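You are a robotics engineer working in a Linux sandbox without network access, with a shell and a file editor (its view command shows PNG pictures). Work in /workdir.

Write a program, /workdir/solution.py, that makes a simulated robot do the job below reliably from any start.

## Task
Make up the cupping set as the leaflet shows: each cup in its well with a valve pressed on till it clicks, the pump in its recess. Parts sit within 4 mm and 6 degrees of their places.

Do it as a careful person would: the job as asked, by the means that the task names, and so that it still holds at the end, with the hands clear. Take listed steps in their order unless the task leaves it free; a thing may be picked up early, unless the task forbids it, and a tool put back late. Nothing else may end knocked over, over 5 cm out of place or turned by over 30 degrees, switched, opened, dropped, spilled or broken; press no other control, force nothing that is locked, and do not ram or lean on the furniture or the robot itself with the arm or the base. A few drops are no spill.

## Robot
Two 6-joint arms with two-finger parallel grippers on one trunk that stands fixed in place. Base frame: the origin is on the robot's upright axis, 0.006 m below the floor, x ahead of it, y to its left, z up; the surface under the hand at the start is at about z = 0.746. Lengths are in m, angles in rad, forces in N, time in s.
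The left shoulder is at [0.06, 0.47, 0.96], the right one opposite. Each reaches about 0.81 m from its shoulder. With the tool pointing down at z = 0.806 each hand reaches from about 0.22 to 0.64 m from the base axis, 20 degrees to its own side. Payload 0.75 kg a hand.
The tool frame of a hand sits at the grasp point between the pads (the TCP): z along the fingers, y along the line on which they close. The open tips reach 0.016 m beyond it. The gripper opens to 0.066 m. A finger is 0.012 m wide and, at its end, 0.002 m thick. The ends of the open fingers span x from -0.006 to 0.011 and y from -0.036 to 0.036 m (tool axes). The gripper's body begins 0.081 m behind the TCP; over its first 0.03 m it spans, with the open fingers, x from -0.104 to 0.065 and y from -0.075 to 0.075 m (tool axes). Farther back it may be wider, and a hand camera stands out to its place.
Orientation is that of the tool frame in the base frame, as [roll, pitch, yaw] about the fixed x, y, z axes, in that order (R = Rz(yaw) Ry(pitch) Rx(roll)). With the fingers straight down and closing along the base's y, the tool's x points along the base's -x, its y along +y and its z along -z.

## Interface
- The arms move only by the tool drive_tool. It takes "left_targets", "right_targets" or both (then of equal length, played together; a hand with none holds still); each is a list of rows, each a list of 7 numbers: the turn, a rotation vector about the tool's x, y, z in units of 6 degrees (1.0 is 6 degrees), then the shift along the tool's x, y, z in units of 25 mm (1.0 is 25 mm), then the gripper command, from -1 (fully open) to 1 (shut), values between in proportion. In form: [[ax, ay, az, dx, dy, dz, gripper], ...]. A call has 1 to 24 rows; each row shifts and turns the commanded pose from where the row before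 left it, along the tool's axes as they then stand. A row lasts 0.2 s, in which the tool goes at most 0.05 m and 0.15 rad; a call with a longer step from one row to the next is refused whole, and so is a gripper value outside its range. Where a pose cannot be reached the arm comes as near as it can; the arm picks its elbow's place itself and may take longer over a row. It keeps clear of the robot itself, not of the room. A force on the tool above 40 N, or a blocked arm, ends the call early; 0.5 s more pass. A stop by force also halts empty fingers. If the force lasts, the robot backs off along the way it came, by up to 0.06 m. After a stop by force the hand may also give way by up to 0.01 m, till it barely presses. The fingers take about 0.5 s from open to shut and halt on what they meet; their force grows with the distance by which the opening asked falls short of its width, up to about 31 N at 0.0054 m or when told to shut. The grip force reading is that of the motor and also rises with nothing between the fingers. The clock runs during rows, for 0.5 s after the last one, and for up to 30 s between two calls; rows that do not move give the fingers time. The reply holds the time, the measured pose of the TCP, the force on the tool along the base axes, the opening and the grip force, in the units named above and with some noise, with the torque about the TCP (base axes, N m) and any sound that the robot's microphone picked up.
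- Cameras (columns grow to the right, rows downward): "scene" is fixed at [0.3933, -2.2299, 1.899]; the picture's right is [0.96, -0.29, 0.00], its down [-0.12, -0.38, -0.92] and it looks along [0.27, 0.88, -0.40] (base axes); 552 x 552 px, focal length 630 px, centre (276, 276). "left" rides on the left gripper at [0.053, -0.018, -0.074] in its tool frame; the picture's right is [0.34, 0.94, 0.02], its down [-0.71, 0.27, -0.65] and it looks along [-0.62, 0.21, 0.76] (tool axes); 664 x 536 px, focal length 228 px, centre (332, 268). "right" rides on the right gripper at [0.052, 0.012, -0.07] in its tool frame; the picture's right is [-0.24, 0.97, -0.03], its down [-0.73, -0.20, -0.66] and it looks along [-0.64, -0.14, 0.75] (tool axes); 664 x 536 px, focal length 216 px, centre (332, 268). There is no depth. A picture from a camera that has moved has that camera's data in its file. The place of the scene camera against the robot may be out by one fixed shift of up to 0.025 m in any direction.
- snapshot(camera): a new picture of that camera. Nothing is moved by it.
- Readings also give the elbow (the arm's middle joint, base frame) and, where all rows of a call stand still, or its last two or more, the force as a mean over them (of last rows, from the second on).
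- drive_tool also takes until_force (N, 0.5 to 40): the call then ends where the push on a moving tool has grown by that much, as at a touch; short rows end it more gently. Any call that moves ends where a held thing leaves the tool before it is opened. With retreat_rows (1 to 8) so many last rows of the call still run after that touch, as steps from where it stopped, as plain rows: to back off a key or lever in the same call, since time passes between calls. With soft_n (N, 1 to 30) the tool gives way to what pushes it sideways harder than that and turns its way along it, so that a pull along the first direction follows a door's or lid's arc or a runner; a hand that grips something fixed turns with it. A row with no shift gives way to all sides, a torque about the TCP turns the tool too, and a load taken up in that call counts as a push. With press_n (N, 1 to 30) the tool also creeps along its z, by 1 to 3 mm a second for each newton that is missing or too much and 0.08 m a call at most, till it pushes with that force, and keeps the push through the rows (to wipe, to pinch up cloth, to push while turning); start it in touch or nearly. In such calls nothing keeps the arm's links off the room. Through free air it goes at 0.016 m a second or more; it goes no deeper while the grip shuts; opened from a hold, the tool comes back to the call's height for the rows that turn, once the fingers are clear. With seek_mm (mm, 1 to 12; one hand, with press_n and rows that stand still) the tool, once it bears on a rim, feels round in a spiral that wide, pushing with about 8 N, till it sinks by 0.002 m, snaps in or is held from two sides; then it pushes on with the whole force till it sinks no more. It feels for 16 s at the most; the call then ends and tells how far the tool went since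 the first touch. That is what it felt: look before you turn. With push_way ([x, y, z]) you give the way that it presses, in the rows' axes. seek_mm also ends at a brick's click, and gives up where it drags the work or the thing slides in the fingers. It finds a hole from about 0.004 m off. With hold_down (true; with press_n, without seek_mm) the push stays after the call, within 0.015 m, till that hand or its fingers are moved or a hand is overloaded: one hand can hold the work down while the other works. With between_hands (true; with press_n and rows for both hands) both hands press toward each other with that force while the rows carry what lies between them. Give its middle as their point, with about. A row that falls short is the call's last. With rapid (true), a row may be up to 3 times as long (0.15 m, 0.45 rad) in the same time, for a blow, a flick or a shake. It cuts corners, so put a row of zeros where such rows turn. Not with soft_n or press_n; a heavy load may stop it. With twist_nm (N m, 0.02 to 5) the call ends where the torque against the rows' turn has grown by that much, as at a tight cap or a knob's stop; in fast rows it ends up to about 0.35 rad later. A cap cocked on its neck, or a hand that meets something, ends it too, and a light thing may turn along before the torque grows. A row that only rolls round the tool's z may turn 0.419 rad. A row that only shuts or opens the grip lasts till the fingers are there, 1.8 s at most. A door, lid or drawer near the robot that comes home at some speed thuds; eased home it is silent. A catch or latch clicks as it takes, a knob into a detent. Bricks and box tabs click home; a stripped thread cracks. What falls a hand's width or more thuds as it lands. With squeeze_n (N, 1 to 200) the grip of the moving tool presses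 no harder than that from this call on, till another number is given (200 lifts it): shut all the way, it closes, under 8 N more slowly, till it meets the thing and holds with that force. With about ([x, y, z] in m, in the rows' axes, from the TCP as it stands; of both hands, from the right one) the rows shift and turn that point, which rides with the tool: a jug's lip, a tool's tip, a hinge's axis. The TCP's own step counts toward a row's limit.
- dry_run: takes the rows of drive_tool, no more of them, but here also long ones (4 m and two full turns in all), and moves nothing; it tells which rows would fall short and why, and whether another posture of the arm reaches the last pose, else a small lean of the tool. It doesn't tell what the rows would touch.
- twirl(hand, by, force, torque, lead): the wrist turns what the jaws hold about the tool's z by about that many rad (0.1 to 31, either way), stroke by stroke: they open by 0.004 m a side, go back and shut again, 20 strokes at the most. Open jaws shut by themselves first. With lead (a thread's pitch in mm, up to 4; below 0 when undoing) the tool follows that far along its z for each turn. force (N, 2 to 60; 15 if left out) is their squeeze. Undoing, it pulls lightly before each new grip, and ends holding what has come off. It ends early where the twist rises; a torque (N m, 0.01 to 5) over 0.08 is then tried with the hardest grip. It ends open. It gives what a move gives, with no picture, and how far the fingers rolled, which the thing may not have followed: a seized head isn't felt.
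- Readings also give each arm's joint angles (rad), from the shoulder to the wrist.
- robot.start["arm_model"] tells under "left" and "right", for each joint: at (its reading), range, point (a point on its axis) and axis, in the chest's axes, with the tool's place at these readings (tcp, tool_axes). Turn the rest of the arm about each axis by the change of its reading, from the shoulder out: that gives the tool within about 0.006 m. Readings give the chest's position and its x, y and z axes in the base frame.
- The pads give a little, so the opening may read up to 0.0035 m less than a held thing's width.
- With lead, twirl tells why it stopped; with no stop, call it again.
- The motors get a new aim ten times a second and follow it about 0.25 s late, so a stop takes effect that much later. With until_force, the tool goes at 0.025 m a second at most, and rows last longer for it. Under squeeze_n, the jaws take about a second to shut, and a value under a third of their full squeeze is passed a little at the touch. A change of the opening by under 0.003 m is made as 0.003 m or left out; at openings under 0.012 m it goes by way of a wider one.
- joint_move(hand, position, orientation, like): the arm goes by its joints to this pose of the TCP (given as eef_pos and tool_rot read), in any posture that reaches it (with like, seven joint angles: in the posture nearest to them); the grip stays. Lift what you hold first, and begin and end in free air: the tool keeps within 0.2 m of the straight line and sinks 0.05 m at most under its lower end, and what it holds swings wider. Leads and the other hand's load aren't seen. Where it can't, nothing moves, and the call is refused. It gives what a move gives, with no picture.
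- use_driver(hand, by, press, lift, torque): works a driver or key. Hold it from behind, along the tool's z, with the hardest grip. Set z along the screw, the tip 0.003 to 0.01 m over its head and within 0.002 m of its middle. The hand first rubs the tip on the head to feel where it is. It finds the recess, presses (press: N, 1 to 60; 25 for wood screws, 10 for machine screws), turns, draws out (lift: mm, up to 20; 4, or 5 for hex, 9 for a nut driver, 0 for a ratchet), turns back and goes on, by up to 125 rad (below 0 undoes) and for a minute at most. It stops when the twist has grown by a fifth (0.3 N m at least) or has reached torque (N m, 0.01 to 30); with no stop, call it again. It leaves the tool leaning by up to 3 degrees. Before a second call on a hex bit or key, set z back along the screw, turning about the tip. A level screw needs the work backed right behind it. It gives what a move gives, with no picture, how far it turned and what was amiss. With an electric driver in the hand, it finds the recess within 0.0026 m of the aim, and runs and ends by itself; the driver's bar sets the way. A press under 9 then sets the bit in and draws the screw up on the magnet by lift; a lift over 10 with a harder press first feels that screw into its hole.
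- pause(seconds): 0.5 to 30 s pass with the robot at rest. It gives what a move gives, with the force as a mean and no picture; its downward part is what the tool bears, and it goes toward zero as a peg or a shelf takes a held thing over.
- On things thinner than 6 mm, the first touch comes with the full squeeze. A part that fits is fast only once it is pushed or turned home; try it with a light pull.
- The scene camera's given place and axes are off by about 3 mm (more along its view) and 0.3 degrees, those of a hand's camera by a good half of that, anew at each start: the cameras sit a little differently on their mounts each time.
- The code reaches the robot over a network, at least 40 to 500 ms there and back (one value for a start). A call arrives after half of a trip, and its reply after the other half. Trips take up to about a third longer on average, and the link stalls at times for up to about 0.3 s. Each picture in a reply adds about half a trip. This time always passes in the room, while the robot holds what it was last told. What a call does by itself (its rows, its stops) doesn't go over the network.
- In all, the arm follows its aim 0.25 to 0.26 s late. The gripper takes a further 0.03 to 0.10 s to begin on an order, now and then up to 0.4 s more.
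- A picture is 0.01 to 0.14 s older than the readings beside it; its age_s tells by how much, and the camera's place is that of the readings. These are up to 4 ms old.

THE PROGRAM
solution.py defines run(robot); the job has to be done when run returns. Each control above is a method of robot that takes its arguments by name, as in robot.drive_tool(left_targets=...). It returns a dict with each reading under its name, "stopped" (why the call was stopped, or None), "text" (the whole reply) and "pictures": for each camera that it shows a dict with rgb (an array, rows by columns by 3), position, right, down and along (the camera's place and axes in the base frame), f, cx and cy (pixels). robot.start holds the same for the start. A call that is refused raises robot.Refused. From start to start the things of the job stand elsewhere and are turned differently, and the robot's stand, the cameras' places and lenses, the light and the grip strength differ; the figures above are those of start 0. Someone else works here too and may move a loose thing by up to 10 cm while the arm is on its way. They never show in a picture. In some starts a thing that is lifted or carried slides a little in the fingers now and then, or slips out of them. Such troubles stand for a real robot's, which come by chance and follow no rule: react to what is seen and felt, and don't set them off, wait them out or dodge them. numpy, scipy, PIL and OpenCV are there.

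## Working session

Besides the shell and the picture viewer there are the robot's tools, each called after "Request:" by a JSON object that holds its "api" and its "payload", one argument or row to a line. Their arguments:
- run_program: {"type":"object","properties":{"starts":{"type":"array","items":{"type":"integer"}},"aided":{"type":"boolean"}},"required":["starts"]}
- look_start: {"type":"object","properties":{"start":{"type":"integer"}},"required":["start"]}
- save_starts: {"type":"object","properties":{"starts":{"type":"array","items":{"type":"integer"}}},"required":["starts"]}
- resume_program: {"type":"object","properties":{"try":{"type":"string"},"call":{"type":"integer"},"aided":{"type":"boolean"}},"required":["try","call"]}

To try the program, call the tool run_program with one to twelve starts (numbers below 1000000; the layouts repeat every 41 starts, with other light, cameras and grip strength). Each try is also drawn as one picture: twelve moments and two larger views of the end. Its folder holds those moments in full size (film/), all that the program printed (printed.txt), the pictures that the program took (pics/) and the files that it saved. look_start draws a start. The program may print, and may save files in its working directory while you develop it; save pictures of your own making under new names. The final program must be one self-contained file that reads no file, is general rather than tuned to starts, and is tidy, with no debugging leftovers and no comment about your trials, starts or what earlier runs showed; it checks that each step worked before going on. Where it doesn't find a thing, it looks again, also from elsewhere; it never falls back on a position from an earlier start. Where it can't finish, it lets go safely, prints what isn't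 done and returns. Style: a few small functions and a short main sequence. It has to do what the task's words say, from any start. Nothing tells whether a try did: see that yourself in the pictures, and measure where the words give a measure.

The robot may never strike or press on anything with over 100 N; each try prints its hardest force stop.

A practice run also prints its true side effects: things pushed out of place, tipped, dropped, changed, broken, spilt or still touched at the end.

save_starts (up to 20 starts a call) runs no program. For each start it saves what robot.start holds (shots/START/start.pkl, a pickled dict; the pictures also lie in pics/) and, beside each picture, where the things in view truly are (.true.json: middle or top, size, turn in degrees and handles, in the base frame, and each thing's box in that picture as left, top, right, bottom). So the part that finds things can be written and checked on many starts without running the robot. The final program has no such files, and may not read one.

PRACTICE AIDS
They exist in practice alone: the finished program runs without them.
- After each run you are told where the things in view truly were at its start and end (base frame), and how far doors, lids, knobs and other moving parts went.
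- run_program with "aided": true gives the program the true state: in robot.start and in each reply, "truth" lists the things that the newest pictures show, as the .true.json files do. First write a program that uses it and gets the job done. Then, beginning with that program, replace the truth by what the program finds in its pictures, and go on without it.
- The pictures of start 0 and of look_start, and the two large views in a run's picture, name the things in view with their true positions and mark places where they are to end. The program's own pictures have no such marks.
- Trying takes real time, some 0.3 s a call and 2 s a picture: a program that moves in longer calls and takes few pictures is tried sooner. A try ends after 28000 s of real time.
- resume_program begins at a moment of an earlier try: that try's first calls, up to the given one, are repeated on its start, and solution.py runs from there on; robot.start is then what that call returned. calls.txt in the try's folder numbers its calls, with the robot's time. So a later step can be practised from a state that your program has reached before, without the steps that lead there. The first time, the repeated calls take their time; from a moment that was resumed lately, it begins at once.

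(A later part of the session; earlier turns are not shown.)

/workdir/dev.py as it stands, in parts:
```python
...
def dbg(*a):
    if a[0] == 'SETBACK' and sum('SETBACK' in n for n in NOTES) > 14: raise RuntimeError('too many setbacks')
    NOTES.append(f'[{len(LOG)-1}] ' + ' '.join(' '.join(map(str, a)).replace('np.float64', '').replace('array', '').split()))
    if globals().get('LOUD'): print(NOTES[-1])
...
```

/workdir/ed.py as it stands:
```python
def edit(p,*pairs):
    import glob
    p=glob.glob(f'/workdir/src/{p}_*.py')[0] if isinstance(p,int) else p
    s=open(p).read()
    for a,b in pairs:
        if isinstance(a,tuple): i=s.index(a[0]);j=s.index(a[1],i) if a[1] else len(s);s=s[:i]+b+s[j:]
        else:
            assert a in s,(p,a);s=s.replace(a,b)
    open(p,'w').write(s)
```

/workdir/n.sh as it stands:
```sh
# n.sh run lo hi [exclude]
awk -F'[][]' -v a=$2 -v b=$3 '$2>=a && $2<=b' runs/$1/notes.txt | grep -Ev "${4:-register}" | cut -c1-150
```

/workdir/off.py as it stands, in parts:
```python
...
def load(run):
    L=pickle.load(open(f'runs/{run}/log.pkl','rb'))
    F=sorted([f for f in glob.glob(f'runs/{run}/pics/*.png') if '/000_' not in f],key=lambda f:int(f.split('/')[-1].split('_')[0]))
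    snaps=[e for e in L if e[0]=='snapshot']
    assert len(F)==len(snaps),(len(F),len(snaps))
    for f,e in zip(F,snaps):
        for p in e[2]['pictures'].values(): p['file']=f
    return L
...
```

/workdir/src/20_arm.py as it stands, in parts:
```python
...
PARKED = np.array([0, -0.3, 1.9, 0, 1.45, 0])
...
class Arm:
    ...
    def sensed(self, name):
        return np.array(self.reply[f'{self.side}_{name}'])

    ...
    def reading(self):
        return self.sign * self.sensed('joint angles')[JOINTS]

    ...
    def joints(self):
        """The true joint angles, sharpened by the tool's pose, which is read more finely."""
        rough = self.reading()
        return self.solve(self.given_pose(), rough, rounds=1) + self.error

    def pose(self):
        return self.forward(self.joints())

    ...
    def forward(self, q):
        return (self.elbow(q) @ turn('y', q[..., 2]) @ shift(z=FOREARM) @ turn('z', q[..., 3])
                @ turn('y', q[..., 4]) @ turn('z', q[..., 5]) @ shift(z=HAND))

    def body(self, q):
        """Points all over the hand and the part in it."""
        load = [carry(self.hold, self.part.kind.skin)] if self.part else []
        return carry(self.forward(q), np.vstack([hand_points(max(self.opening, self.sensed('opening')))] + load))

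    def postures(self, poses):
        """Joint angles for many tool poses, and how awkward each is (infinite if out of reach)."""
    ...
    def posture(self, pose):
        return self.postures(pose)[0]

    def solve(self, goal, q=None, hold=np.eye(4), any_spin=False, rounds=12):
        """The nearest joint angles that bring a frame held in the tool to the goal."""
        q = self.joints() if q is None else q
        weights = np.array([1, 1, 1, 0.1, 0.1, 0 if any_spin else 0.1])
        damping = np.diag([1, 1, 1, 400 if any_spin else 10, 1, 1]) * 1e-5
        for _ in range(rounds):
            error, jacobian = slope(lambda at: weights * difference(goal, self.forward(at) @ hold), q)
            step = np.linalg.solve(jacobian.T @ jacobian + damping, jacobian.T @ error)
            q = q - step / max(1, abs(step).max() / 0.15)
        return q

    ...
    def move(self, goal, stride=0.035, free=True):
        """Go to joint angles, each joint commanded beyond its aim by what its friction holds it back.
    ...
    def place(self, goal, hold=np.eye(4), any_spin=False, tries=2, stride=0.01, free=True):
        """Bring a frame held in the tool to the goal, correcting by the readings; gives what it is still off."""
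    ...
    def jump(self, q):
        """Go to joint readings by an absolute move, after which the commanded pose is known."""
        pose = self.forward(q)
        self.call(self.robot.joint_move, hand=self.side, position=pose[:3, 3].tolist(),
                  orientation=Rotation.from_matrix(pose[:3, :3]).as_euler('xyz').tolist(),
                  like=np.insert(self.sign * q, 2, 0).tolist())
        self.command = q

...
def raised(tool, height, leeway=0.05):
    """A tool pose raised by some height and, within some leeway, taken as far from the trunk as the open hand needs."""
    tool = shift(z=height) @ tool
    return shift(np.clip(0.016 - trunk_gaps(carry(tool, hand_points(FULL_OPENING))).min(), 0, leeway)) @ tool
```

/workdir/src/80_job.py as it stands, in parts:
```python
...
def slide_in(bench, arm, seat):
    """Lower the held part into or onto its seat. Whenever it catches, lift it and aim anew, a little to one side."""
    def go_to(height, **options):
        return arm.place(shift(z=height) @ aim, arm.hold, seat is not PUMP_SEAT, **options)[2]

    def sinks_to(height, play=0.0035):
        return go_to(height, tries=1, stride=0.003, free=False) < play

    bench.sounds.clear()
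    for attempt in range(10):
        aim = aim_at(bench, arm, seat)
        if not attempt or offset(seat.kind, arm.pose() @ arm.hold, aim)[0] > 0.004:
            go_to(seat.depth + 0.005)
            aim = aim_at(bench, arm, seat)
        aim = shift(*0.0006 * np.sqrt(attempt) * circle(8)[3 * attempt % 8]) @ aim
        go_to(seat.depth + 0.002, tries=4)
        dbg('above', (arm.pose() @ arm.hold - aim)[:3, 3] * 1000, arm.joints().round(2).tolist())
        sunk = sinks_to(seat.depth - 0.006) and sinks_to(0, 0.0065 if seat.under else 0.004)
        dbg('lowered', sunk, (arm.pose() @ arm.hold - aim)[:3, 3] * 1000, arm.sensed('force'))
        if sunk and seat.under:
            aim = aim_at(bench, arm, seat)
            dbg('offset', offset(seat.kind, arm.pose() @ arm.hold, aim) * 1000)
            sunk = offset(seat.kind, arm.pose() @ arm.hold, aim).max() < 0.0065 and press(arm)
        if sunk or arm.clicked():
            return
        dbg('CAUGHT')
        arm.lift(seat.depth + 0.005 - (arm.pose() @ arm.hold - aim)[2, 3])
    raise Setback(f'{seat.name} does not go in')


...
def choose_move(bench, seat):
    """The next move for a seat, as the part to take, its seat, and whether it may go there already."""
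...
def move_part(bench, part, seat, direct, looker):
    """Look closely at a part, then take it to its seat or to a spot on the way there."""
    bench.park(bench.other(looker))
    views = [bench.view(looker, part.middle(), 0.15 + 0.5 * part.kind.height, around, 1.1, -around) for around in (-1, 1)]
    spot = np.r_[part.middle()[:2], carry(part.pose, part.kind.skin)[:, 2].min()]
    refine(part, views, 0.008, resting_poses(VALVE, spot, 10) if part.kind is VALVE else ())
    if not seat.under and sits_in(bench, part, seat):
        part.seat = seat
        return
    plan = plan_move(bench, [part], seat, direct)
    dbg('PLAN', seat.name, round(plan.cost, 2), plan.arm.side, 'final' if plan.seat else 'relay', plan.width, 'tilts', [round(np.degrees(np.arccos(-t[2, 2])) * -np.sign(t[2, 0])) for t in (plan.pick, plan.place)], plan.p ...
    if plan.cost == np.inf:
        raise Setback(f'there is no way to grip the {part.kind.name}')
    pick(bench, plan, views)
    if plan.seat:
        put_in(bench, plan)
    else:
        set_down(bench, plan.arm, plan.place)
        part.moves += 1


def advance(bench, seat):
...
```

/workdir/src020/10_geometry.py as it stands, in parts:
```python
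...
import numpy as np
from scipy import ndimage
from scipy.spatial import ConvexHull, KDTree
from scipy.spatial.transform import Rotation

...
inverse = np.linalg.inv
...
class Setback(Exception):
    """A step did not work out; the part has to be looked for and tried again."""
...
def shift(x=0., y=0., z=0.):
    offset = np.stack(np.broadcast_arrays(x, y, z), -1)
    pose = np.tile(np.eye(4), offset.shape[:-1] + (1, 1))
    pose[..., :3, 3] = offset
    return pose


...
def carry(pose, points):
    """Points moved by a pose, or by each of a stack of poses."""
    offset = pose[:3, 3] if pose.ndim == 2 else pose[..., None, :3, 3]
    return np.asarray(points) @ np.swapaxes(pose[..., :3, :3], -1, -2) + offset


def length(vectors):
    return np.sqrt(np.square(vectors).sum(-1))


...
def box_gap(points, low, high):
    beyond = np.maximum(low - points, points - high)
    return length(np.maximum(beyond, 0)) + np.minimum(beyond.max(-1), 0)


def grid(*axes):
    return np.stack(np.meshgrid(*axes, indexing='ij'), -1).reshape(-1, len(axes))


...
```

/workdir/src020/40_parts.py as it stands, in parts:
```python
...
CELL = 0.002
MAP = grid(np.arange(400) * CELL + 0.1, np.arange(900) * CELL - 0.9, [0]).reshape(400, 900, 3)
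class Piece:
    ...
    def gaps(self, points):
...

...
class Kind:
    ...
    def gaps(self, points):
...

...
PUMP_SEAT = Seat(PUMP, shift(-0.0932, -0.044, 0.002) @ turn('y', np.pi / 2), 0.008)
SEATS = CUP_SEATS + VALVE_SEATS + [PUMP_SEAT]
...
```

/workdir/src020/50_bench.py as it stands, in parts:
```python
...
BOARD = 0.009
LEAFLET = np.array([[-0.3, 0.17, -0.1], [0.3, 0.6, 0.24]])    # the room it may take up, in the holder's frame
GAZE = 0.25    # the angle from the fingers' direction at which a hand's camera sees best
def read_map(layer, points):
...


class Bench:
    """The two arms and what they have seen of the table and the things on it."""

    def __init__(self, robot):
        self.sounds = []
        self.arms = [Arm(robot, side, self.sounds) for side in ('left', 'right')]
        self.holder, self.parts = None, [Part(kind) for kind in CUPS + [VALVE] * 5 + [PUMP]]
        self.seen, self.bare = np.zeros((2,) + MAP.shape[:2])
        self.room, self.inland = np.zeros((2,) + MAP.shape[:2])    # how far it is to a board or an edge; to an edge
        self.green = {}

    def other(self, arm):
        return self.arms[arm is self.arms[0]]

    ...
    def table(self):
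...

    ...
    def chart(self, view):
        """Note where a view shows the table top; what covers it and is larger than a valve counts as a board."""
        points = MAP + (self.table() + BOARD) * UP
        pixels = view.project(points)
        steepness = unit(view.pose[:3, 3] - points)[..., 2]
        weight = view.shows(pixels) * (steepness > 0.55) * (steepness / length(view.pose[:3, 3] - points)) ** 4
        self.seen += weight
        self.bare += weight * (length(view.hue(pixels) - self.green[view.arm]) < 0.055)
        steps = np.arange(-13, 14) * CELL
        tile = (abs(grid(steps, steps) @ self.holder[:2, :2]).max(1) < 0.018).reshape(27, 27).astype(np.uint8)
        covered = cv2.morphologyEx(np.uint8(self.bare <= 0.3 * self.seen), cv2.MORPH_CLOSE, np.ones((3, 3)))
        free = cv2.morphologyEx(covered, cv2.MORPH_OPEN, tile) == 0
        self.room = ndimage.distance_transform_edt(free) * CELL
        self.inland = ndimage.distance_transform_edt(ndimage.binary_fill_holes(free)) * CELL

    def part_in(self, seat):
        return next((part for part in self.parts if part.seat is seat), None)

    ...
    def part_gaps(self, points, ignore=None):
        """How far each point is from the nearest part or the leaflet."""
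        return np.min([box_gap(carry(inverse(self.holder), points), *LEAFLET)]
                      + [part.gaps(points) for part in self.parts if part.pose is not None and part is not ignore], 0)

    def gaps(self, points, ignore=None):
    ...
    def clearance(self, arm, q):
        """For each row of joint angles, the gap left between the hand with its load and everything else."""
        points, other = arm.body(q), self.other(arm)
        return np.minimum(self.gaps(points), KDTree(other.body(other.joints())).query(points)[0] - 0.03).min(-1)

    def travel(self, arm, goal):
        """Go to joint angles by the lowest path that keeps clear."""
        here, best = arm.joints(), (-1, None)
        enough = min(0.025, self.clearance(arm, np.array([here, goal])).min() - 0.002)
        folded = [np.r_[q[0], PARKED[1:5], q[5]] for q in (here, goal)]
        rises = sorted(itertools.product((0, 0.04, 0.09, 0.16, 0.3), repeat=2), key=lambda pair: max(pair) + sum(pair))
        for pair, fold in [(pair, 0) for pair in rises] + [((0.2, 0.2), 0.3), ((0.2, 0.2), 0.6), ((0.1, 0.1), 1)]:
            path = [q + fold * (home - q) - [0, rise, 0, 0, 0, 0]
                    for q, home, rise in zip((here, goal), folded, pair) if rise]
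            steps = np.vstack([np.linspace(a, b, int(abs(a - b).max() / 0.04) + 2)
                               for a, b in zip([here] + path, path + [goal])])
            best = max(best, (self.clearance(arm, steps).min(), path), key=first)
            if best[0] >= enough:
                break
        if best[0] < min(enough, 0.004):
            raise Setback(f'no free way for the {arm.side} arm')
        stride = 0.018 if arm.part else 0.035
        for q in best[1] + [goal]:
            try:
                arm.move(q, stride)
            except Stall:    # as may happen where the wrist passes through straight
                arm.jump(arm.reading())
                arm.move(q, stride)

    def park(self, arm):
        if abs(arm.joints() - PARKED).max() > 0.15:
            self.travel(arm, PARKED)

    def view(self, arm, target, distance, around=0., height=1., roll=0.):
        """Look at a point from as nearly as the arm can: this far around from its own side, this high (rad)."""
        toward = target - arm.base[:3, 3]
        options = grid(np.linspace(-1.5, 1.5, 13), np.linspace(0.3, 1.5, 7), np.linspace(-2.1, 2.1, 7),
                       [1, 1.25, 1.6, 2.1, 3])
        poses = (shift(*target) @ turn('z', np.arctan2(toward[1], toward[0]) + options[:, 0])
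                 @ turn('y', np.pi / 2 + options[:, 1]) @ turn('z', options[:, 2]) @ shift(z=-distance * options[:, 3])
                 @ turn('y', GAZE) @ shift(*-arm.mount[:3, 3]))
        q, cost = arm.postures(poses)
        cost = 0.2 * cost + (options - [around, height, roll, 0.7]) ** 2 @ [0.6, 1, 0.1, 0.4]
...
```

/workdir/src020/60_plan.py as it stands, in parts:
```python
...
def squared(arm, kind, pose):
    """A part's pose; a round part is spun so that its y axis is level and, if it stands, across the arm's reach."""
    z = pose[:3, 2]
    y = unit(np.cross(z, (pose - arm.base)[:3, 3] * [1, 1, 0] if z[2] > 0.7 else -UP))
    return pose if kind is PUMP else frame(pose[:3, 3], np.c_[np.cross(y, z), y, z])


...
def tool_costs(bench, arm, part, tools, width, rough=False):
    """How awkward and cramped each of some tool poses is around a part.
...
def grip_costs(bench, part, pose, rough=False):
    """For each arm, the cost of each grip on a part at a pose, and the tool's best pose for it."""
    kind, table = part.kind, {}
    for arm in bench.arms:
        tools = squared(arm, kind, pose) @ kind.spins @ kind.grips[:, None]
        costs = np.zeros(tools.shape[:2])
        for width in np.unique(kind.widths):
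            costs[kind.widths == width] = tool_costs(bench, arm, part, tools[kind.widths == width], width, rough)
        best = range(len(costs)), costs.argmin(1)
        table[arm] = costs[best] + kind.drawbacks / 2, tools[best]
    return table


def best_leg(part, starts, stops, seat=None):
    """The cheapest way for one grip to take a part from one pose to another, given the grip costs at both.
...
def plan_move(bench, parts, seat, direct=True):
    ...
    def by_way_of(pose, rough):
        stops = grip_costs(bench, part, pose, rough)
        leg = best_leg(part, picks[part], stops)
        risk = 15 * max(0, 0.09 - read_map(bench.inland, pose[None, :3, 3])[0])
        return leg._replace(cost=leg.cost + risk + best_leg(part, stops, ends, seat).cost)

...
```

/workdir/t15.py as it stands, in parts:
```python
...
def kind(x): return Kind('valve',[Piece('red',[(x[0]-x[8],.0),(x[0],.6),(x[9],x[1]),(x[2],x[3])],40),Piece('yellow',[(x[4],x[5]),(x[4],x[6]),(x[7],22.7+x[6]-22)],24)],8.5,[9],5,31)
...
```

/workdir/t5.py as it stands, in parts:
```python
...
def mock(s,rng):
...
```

```bash
cd /workdir && python3 - <<'E'
import pickle,numpy as np,glob,re
def rel(L,i):
    T=L[i][2].get('truth') or [];h='left' if 'left_targets' in L[i][1] else 'right';p=np.array(L[i][2][h+'_eef_pos'])
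    V=[t for t in T if 'red valve' in t['name']];C=[t for t in T if 'cup' in t['name'] and 'vacuum cup' in t['name'] and 'board' not in t['name']]
    if not V or not C: return None
    v=min(V,key=lambda t:np.linalg.norm(t['centre']-p));c=min(C,key=lambda t:np.linalg.norm(t['centre']-p))
    return ((np.array(v['centre'])-c['centre']-[0,0,.034])*1000).round(1).tolist(),v['tilt'],c['tilt']
L=pickle.load(open('runs/020_start33/log.pkl','rb'))
for i in (421,422,426,427,431,432,436,437,441,442,447,448): print(i,rel(L,i),L[i][2]['right_force'])
print()
for r in sorted(glob.glob('runs/0[12][089]_*/notes.txt')):
    if '010' in r: continue
    L=pickle.load(open(r.replace('notes.txt','log.pkl'),'rb'));valve=False
    for l in open(r):
        if 'PLAN' in l: valve='valve' in l
        if 'lowered False' in l and valve and 'start33' not in r:
            i=int(l[1:l.index(']')]);print(r[5:16],l.strip().replace('lowered False',''),rel(L,i))
E
```

```text
421 ([0.0, 1.0, 13.0], 1, 0) [-3.5, -1.2, 2.3]
422 ([1.0, -1.0, 8.0], 1, 1) [-2.5, -1.5, 3.3]
426 ([-1.0, 0.0, 11.0], 0, 0) [-2.4, -1.9, 1.7]
427 ([0.0, 1.0, 8.0], 1, 1) [-2.4, -2.1, 3.7]
431 ([1.0, -2.0, 13.0], 0, 0) [2.9, 2.2, -2.7]
432 ([3.0, -2.0, 10.0], 1, 2) [-1.6, -2.2, 4.5]
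436 ([1.0, 1.0, 11.0], 1, 0) [-3.4, -2.4, 2.1]
437 ([1.0, 2.0, 8.0], 1, 2) [-2.6, -1.8, 2.9]
441 ([-1.0, 0.0, 13.0], 0, 0) [0.4, 1.4, -3.0]
442 ([-1.0, 1.0, 8.0], 1, 1) [-2.3, -2.7, 3.1]
447 ([1.0, -1.0, 13.0], 0, 0) [0.3, -0.8, -2.6]
448 ([3.0, -1.0, 10.0], 1, 2) [-1.5, -1.5, 4.3]

018_start2/ [260]  [0.7 2.3 8.9] [-2.9 -3.4 4.7] ([-2.0, 0.0, 9.0], 6, 2)
018_start20 [383]  [0.9 1. 7.3] [ 0.8 -0.1 6.3] ([1.0, 1.0, 8.0], 0, 0)
018_start20 [388]  [0.6 1.4 7.1] [ 0.7 -0.2 5.6] ([0.0, 3.0, 9.0], 0, 0)
018_start24 [329]  [0.9 0.7 8.3] [-0.4 0.3 11.9] ([2.0, 1.0, 8.0], 0, 0)
018_start24 [335]  [-0.6 -0.5 7.3] [ 0.5 -0.3 -0.6] ([-1.0, 0.0, 8.0], 0, 0)
018_start24 [550]  [2.7 1.3 7.6] [-2.3 -2.1 7.6] ([2.0, 1.0, 8.0], 0, 1)
018_start24 [555]  [2.7 1.1 7.6] [-1.7 -2. 8.2] ([1.0, 1.0, 8.0], 0, 0)
018_start34 [425]  [ 2.1 -0.8 8.4] [-3.3 2.5 7. ] ([2.0, 0.0, 9.0], 0, 0)
018_start34 [496]  [ 1.5 -2.6 7.7] [-2.2 2.5 5.5] ([0.0, -1.0, 8.0], 0, 1)
018_start34 [501]  [ 2.5 -1.2 8. ] [-4.3 1.9 6.1] ([2.0, 1.0, 8.0], 0, 1)
018_start34 [506]  [ 2.4 -2.4 8.4] [-3.3 3.1 7.7] ([0.0, -2.0, 7.0], 1, 2)
018_start34 [511]  [ 2.1 -1.4 8. ] [-4.1 2.6 6.8] ([2.0, 0.0, 8.0], 0, 1)
018_start53 [376]  [1. 0.7 8.8] [-2.7 -3.5 3.9] ([-1.0, 0.0, 9.0], 4, 2)
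018_start53 [453]  [ 1.7 -1.5 7.4] [-1.9 2.3 4.4] ([2.0, -2.0, 9.0], 1, 0)
018_start53 [532]  [ 0.9 -0.2 9.5] [-4.5 2.2 7.2] ([-1.0, 1.0, 9.0], 7, 1)
018_start53 [538]  [ 2.3 -0.8 9.9] [-2.7 1.7 5.8] ([-1.0, 2.0, 10.0], 6, 3)
018_start53 [543]  [ 2.4 -0.7 10.1] [-2.7 1.4 6.2] ([0.0, 0.0, 10.0], 6, 3)
018_start53 [548]  [3.3 0.6 9.5] [-3.8 3.2 6.1] ([1.0, 3.0, 9.0], 6, 2)
018_start53 [554]  [ 0.6 -0.9 8.9] [-2.2 0.5 7.1] ([-3.0, 0.0, 10.0], 6, 1)
018_start64 [401]  [ 2.1 -1.8 7.9] [-4.1 3.3 4.9] ([1.0, 0.0, 8.0], 1, 2)
018_start64 [666]  [ 2.6 -1.3 8.1] [-3. -2.4 4.3] ([2.0, -2.0, 8.0], 1, 1)
018_start68 [388]  [2.1 1.5 7.5] [-2.3 -1.5 3.7] ([2.0, 1.0, 8.0], 1, 1)
018_start70 [344]  [ 2. -2. 7.7] [-2.5 2.4 6.9] ([2.0, -1.0, 9.0], 1, 0)
019_start10 [442]  [ 2.8 -0.7 7.1] [-2.7 -2.7 4.4] ([3.0, 0.0, 8.0], 4, 1)
019_start10 [448]  [-0.1 2.9 8.8] [-2. -2.2 3.3] ([-1.0, 2.0, 9.0], 6, 2)
019_start35 [582]  [ 1.3 -0.1 9.7] [ 0.1 -0.5 3.8] ([0.0, -1.0, 11.0], 14, 1)
019_start35 [588]  [ 1.5 0.7 10.8] [-0.1 -1.2 7. ] ([0.0, 0.0, 10.0], 14, 2)
019_start35 [593]  [ 4. 0.4 10.9] [-2.5 -2.5 5.6] ([1.0, -2.0, 10.0], 13, 3)
019_start4/ [354]  [1. 0.7 7.3] [-3.1 -2.1 6.4] ([1.0, 1.0, 8.0], 1, 0)
019_start8/ [328]  [1.7 0.7 8.6] [ 1.8 1.3 10. ] ([3.0, 0.0, 9.0], 0, 0)
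019_start9/ [300]  [1.6 0.4 7.1] [-0.6 -0.8 3.7] ([2.0, 1.0, 8.0], 0, 0)
019_start9/ [452]  [1.8 2.8 6.6] [-2.3 -2.3 7.7] ([-5.0, 53.0, 8.0], 1, 0)
020_start28 [281]  [1.4 1.9 7.9] [-1.4 -1.1 2.8] ([1.0, 2.0, 8.0], 0, 1)
```

```bash
cd /workdir && bash n.sh 020_start7 520 625 "register|at pick|shut|set down" | cut -c1-140;  bash n.sh 020_start7 985 1025 "register|at pick|shut|set down" | cut -c1-140
```

```text
[521] refine valve 0.98 1.0 [-0.9 0.9 -0.9] [0.98, 0.18, 0.03] | true [-2, -4, -1] T90
[521] PLAN the valve on the slim cup 4.22 right relay 0.017 tilts [20, 0] [ 533.7 -451.8 759.9] [ 512. -492. 763.3]
[523] refine valve 0.99 1.0 [ 0. -0.2 -0.6] [0.98, 0.18, 0.05] | true [-2, -4, -1] T90
[538] refine valve 1.0 1.0 [-0.4 -2.1 -3.7] [1.0, -0.03, 0.03] | true [-3, -5, -1] T90
[538] PLAN the valve on the slim cup 2.19 right relay 0.017 tilts [1, 1] [ 512. -494.7 756.4] [ 512.9 -492. 759.9]
[540] refine valve 0.99 0.99 [ 0. -0.2 -0.3] [1.0, -0.03, 0.04] | true [-3, -5, -1] T90
[554] refine valve 0.99 1.0 [-0.2 -4.5 -2.7] [1.0, -0.04, 0.03] | true [-3, -5, -1] T90
[554] PLAN the valve on the slim cup 3.84 right relay 0.017 tilts [1, 1] [ 512. -496.7 756.2] [ 512.9 -492. 759.9]
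[556] refine valve 0.99 1.0 [-0.1 -0.1 -0.4] [1.0, -0.03, 0.04] | true [-3, -5, -1] T90
[571] refine valve 0.99 1.0 [-0.3 -0.2 -4.1] [1.0, 0.01, 0.04] | true [-3, -4, -1] T90
[571] PLAN the valve on the slim cup 5.86 right relay 0.017 tilts [1, 1] [ 512.5 -491.8 756.8] [ 512.9 -492. 759.9]
[573] refine valve 0.99 1.0 [-0.1 -0.1 -0.5] [1.0, 0.01, 0.05] | true [-3, -4, -1] T90
[588] refine valve 0.99 1.0 [-0.4 0. -2.9] [1.0, -0.01, 0.05] | true [-3, -4, -1] T90
[588] PLAN the valve on the slim cup 9.39 right relay 0.017 tilts [1, 1] [ 512. -492.2 756.8] [ 512.9 -492. 759.9]
[590] refine valve 0.99 1.0 [-0.1 -0.4 -0.5] [1.0, 0.01, 0.05] | true [-3, -4, -1] T90
[604] refine valve 0.99 0.99 [-0.8 0.8 -3.6] [0.99, -0.1, 0.04] | true [-2, -4, -2] T90
[604] PLAN the valve on the slim cup 14.34 right relay 0.017 tilts [1, 1] [ 511.8 -492.2 756.2] [ 512.9 -492. 759.9]
[606] refine valve 0.99 1.0 [-0.1 -0.2 -0.4] [0.99, -0.1, 0.05] | true [-2, -4, -2] T90
[621] refine valve 0.99 1.0 [-0.1 8.1 -4. ] [1.0, -0.0, 0.04] | true [-3, -4, -1] T90
[621] PLAN the valve on the slim cup 19.92 right relay 0.017 tilts [1, 1] [ 513.3 -483.8 756.2] [ 512.9 -492. 759.9]
[623] refine valve 0.99 0.98 [ 0. -0.3 -0.5] [1.0, 0.01, 0.04] | true [-3, -4, -1] T90
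[989] refine valve 0.99 1.0 [-4.5 2.2 -3.8] [1.0, 0.01, 0.03] | true [-3, -4, -2] T90
[989] PLAN the valve on the slim cup 393.31 right relay 0.017 tilts [1, 1] [ 508.2 -489.7 756.9] [ 512.9 -492. 759.9]
[991] refine valve 0.99 0.99 [-0.1 -0.1 -0.5] [1.0, 0.02, 0.04] | true [-3, -4, -2] T90
[1006] refine valve 0.35 0.4 [ 1.9 0.5 -14.1] [0.09, -0.04, 0.99] | true [3, -7, -1] T90
[1006] SETBACK the valve is not where it was expected
[1017] found valve 1.0 [ 486.1 -490.2 745.8] [0.99, 0.09, 0.07]
[1023] refine valve 0.99 1.0 [ 0.3 0.6 -0.1] [1.0, 0.09, 0.02] | true [-3, -4, -2] T90
[1023] PLAN the valve on the slim cup 1.77 right final 0.017 tilts [-20, 70] [ 503.4 -488.1 754.5] [ 558.7 -136.1 820.5]
[1025] refine valve 0.98 0.96 [ 0.2 -0.2 -0.3] [1.0, 0.09, 0.02] | true [-3, -4, -2] T90
```

```bash
cd /workdir && cat > e_.py <<'E'
from ed import edit
edit(10,("from scipy import ndimage\n","from scipy import ndimage\nfrom scipy.sparse.csgraph import dijkstra\n"))
edit(20,
("    def solve(self, goal,",'''    def detours(self, start, end):
        """Postures by way of which the arm may go from one to another: on the way, raised, and drawn in."""
        share, inward, rise = grid(np.linspace(0, 1, 5), [0, 0.05, 0.1, 0.18], [0, 0.02, 0.045, 0.08, 0.13, 0.22]).T
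        q = start + share[:, None] * (end - start)
        tools = self.forward(q)
        rise += np.interp(share, [0, 1], tools[[0, -1], 2, 3]) - tools[:, 2, 3]
        change = (self.posture(shift(-inward * np.cos(q[:, 0]), -inward * np.sin(q[:, 0]), rise) @ tools) - q)[:, 1:3]
        q[:, 1:3] += change
        q[:, 4] -= change.sum(1) * np.cos(q[:, 3])
        folded = [np.r_[ends[0], PARKED[1:5], ends[5]] for ends in (start, end)]
        return np.vstack([q[np.isfinite(self.postures(self.forward(q))[1])], folded])

    def solve(self, goal,'''))
edit(50,
("LEAFLET = np.array([[-0.3, 0.17, -0.1], [0.3, 0.6, 0.24]])    # the room it may take up, in the holder's frame",
 "LEAFLET = np.array([[-0.32, 0.17, -0.1], [0.4, 0.55, 0.25]])    # the room it stands in somewhere, in the holder's frame"),
("class Bench:",'''def depth_in(region):
    """For each cell of a map, how far it lies inside a region."""
    return cv2.distanceTransform(np.uint8(region), cv2.DIST_L2, cv2.DIST_MASK_PRECISE).clip(0, 1000) * CELL


class Bench:'''),
("""        self.room, self.inland = np.zeros((2,) + MAP.shape[:2])    # how far it is to a board or an edge; to an edge
""","""        # Maps of the distance to a board or the table's edge, to that edge alone, and to the leaflet.
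        self.room, self.inland, self.to_leaflet = np.zeros((3,) + MAP.shape[:2])
"""),
("""        \"\"\"Note where a view shows the table top; what covers it and is larger than a valve counts as a board.\"\"\"
""","""        \"\"\"Note where a view shows the table top.

        What covers it counts as a board if it is larger than a valve, and as the leaflet if it may be that.
        \"\"\"
"""),
(("        self.room = ndimage.distance","    def part_in("),'''        self.room, self.inland = depth_in(free), depth_in(ndimage.binary_fill_holes(free))
        suspect = ~free & (box_gap(carry(inverse(self.holder), points), *LEAFLET) < 0.02)
        self.to_leaflet = depth_in(depth_in(suspect) < 0.05) - 0.05

'''),
("""        return np.min([box_gap(carry(inverse(self.holder), points), *LEAFLET)]
                      + [part.gaps(points) for part in self.parts if part.pose is not None and part is not ignore], 0)
""","""        leaflet = np.maximum(box_gap(carry(inverse(self.holder), points), *LEAFLET), read_map(self.to_leaflet, points))
        parts = [part for part in self.parts if part.pose is not None and part is not ignore]
        return np.min([leaflet] + [part.gaps(points) for part in parts], 0)
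"""),
(("        points, other = arm.body(q)","    def park("),'''        points, other = arm.body(q), self.other(arm)
        to_other, _ = KDTree(other.body(other.joints())).query(points, distance_upper_bound=0.06)
        return np.minimum(self.gaps(points), to_other - 0.03).min(-1)

    def route(self, arm, goal, margin):
        """The postures along a short, clear way to joint angles. A load is kept low, so that it cannot fall far."""
        def blocked(a, b):
            steps = np.linspace(stops[a], stops[b], int(abs(stops[a] - stops[b]).max() / 0.04) + 2)
            from_ends = length(arm.forward(steps)[:, None, :3, 3] - tips[0, :2, 0])
            needed = (room[:2] - 0.002 + 0.2 * np.maximum(0, from_ends - 0.03)).min(1)
            return (self.clearance(arm, steps) < np.minimum(margin, needed)).any()

        stops = np.vstack([arm.joints(), goal, arm.detours(arm.joints(), goal)])
        room = self.clearance(arm, stops)
        stops = stops[(room > margin / 2) | (np.arange(len(stops)) < 2)]
        tips = arm.forward(np.linspace(stops[:, None], stops, 4))[..., :3, 3]
        ways = length(np.diff(tips, axis=0)).sum(0) + 0.05 * abs(stops[:, None] - stops).max(-1) + 0.02
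        costs = ways * (np.mean((tips[..., 2] - self.table()) ** 3, 0) if arm.part else 1)
        while True:
            _, onward = dijkstra(costs, indices=1, return_predecessors=True)
            way = [0]
            while way[-1] not in (1, -9999):
                way.append(onward[way[-1]])
            if way[-1] != 1:
                return []
            barred = next((leg for leg in zip(way, way[1:]) if blocked(*leg)), None)
            if not barred:
                return list(stops[way[1:]])
            costs[barred] = costs[barred[::-1]] = np.inf

    def travel(self, arm, goal):
        route = self.route(arm, goal, 0.025) or self.route(arm, goal, 0.008)
        dbg('route', arm.side, bool(arm.part), [round((arm.forward(q)[2, 3] - self.table()) * 1000) for q in [arm.joints()] + route])
        if not route:
            raise Setback(f'no free way for the {arm.side} arm')
        stride = 0.018 if arm.part else 0.035
        for q in route:
            try:
                arm.move(q, stride)
            except Stall:    # as may happen where the wrist passes through straight
                arm.jump(arm.reading())
                arm.move(q, stride)

'''))
edit(60,
("""    kind, table = part.kind, {}
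""","""    kind, table = part.kind, {}
    onto_table = shift(z=max(0, bench.table() + 0.001 - carry(pose, kind.skin)[:, 2].min()))
"""),
("""            costs[kind.widths == width] = tool_costs(bench, arm, part, tools[kind.widths == width], width, rough)
""","""            alike = kind.widths == width
            costs[alike] = tool_costs(bench, arm, part, onto_table @ tools[alike], width, rough)
"""),
("if z[2] > 0.7 else","if abs(z[2]) > 0.7 else"),
("risk + best_leg(part, stops, ends, seat).cost)","risk + min(best_leg(part, stops, ends, seat).cost, 9))"))
edit(80,
("""        part.moves += 1
""","""        part.moves += 1
        part.failures += part.moves > 2
"""),
("""    def sinks_to(height, play=0.0035):
        return go_to(height, tries=1, stride=0.003, free=False) < play
""","""    def sinks_to(height, play):
        short = go_to(height, tries=1, stride=0.003, free=False)
        dbg('sinks', round(1000 * (short + height), 1), arm.sensed('force')[2])
        return short < play
"""),
("sinks_to(seat.depth - 0.006) and sinks_to(0, 0.0065 if seat.under else 0.004)","all(map(sinks_to, (seat.depth - 0.006, 0), (0.0047, 0.006) if seat.under else (0.0035, 0.004)))"))
E
python3 e_.py && cat > t27.py <<'E'
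# mock: routes for all carries
from t5 import *
for s in map(int,sys.argv[1:]):
    b=mock(s,np.random.default_rng(s));out=[];tt=0
    Q={a:PARKED.copy() for a in b.arms}
    for a in b.arms: a.joints=(lambda a=a:Q[a]);a.sensed=(lambda n,a=a:a.opening)
    order=sorted(range(5),key=lambda i:-min(length(carry(b.holder,SEATS[i].pose[:3,3])-a.base[:3,3]) for a in b.arms))
    for seat in [SEATS[i] for i in order]+[SEATS[5+i] for i in order]+[PUMP_SEAT]:
        if not [p for p in b.parts if p.kind is seat.kind and not p.seat]: continue
        for k in range(6):
            pl,se,direct=choose_move(b,seat);p=pl.part;a=pl.arm
            if pl.cost==np.inf: p.failures+=1;continue
            a.part,a.hold,a.opening=p,inverse(pl.pick)@p.pose,pl.width;p.pose=None
            Q[a]=a.posture(raised(pl.pick,.05));g=a.posture(shift(z=seat.depth+.02)@pl.place if pl.seat else raised(pl.place,.045))
            t0=time.time();r=b.route(a,g,.025);tag='' if r else '!';r=r or b.route(a,g,.008);tt=max(tt,time.time()-t0)
            z=np.concatenate([a.forward(np.linspace(u,v,8))[:,2,3] for u,v in zip([Q[a]]+r,r)] or [[0]])-b.table()
            out.append(f'{p.kind.name[:2]}{tag}{len(r)}:{z.max()*100:.0f}')
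            p.pose=pl.place@a.hold;a.part=None;a.opening=.066;Q[a]=PARKED
            if pl.seat: p.seat=seat;p.pose=b.holder@seat.pose;break
    print(s,f'{tt:.1f}s',' '.join(out),flush=True)
E
(python3 t27.py 17 24 23 > /tmp/a.txt 2>&1 & python3 t27.py 35 0 7 > /tmp/b.txt 2>&1; wait; cat /tmp/a.txt /tmp/b.txt)
```

```text
17 11.2s me4:17 sm1:9 sm2:10 la3:10 sl2:9 sl2:10 br1:10 va3:11 va3:11 va2:8 va3:11 va3:12 va2:7 va3:11 pu5:12
24 17.6s br1:10 la4:16 me3:10 me2:9 sm3:10 sl2:10 sl3:10 va2:12 va3:11 va4:9 va3:11 va2:8 va3:11 va2:7 va3:11 pu5:15
23 9.2s sm2:9 sl7:16 me5:13 la2:9 br2:9 va3:11 va3:11 va4:13 va4:13 va2:7 va3:12 pu3:9
35 5.1s br2:10 la1:9 la2:10 me1:10 me3:10 sm2:9 sm2:10 sl1:10 sl2:10 va2:8 va3:11 va2:11 va3:11 va3:11 va2:7 va3:11 pu3:9
0 2.8s sl2:8 sl3:10 sm2:10 me4:14 la2:10 br1:10 va2:11 va3:7 va2:11 va1:8 va3:11 va2:7 va3:11 va2:7 va3:11 pu1:8 pu1:8
7 4.5s me3:10 la4:10 sm1:10 sm2:9 br1:10 sl2:10 sl2:10 va3:11 va2:8 va2:11 va2:11 va4:9 va3:11 va1:8 va3:11 pu3:9
```

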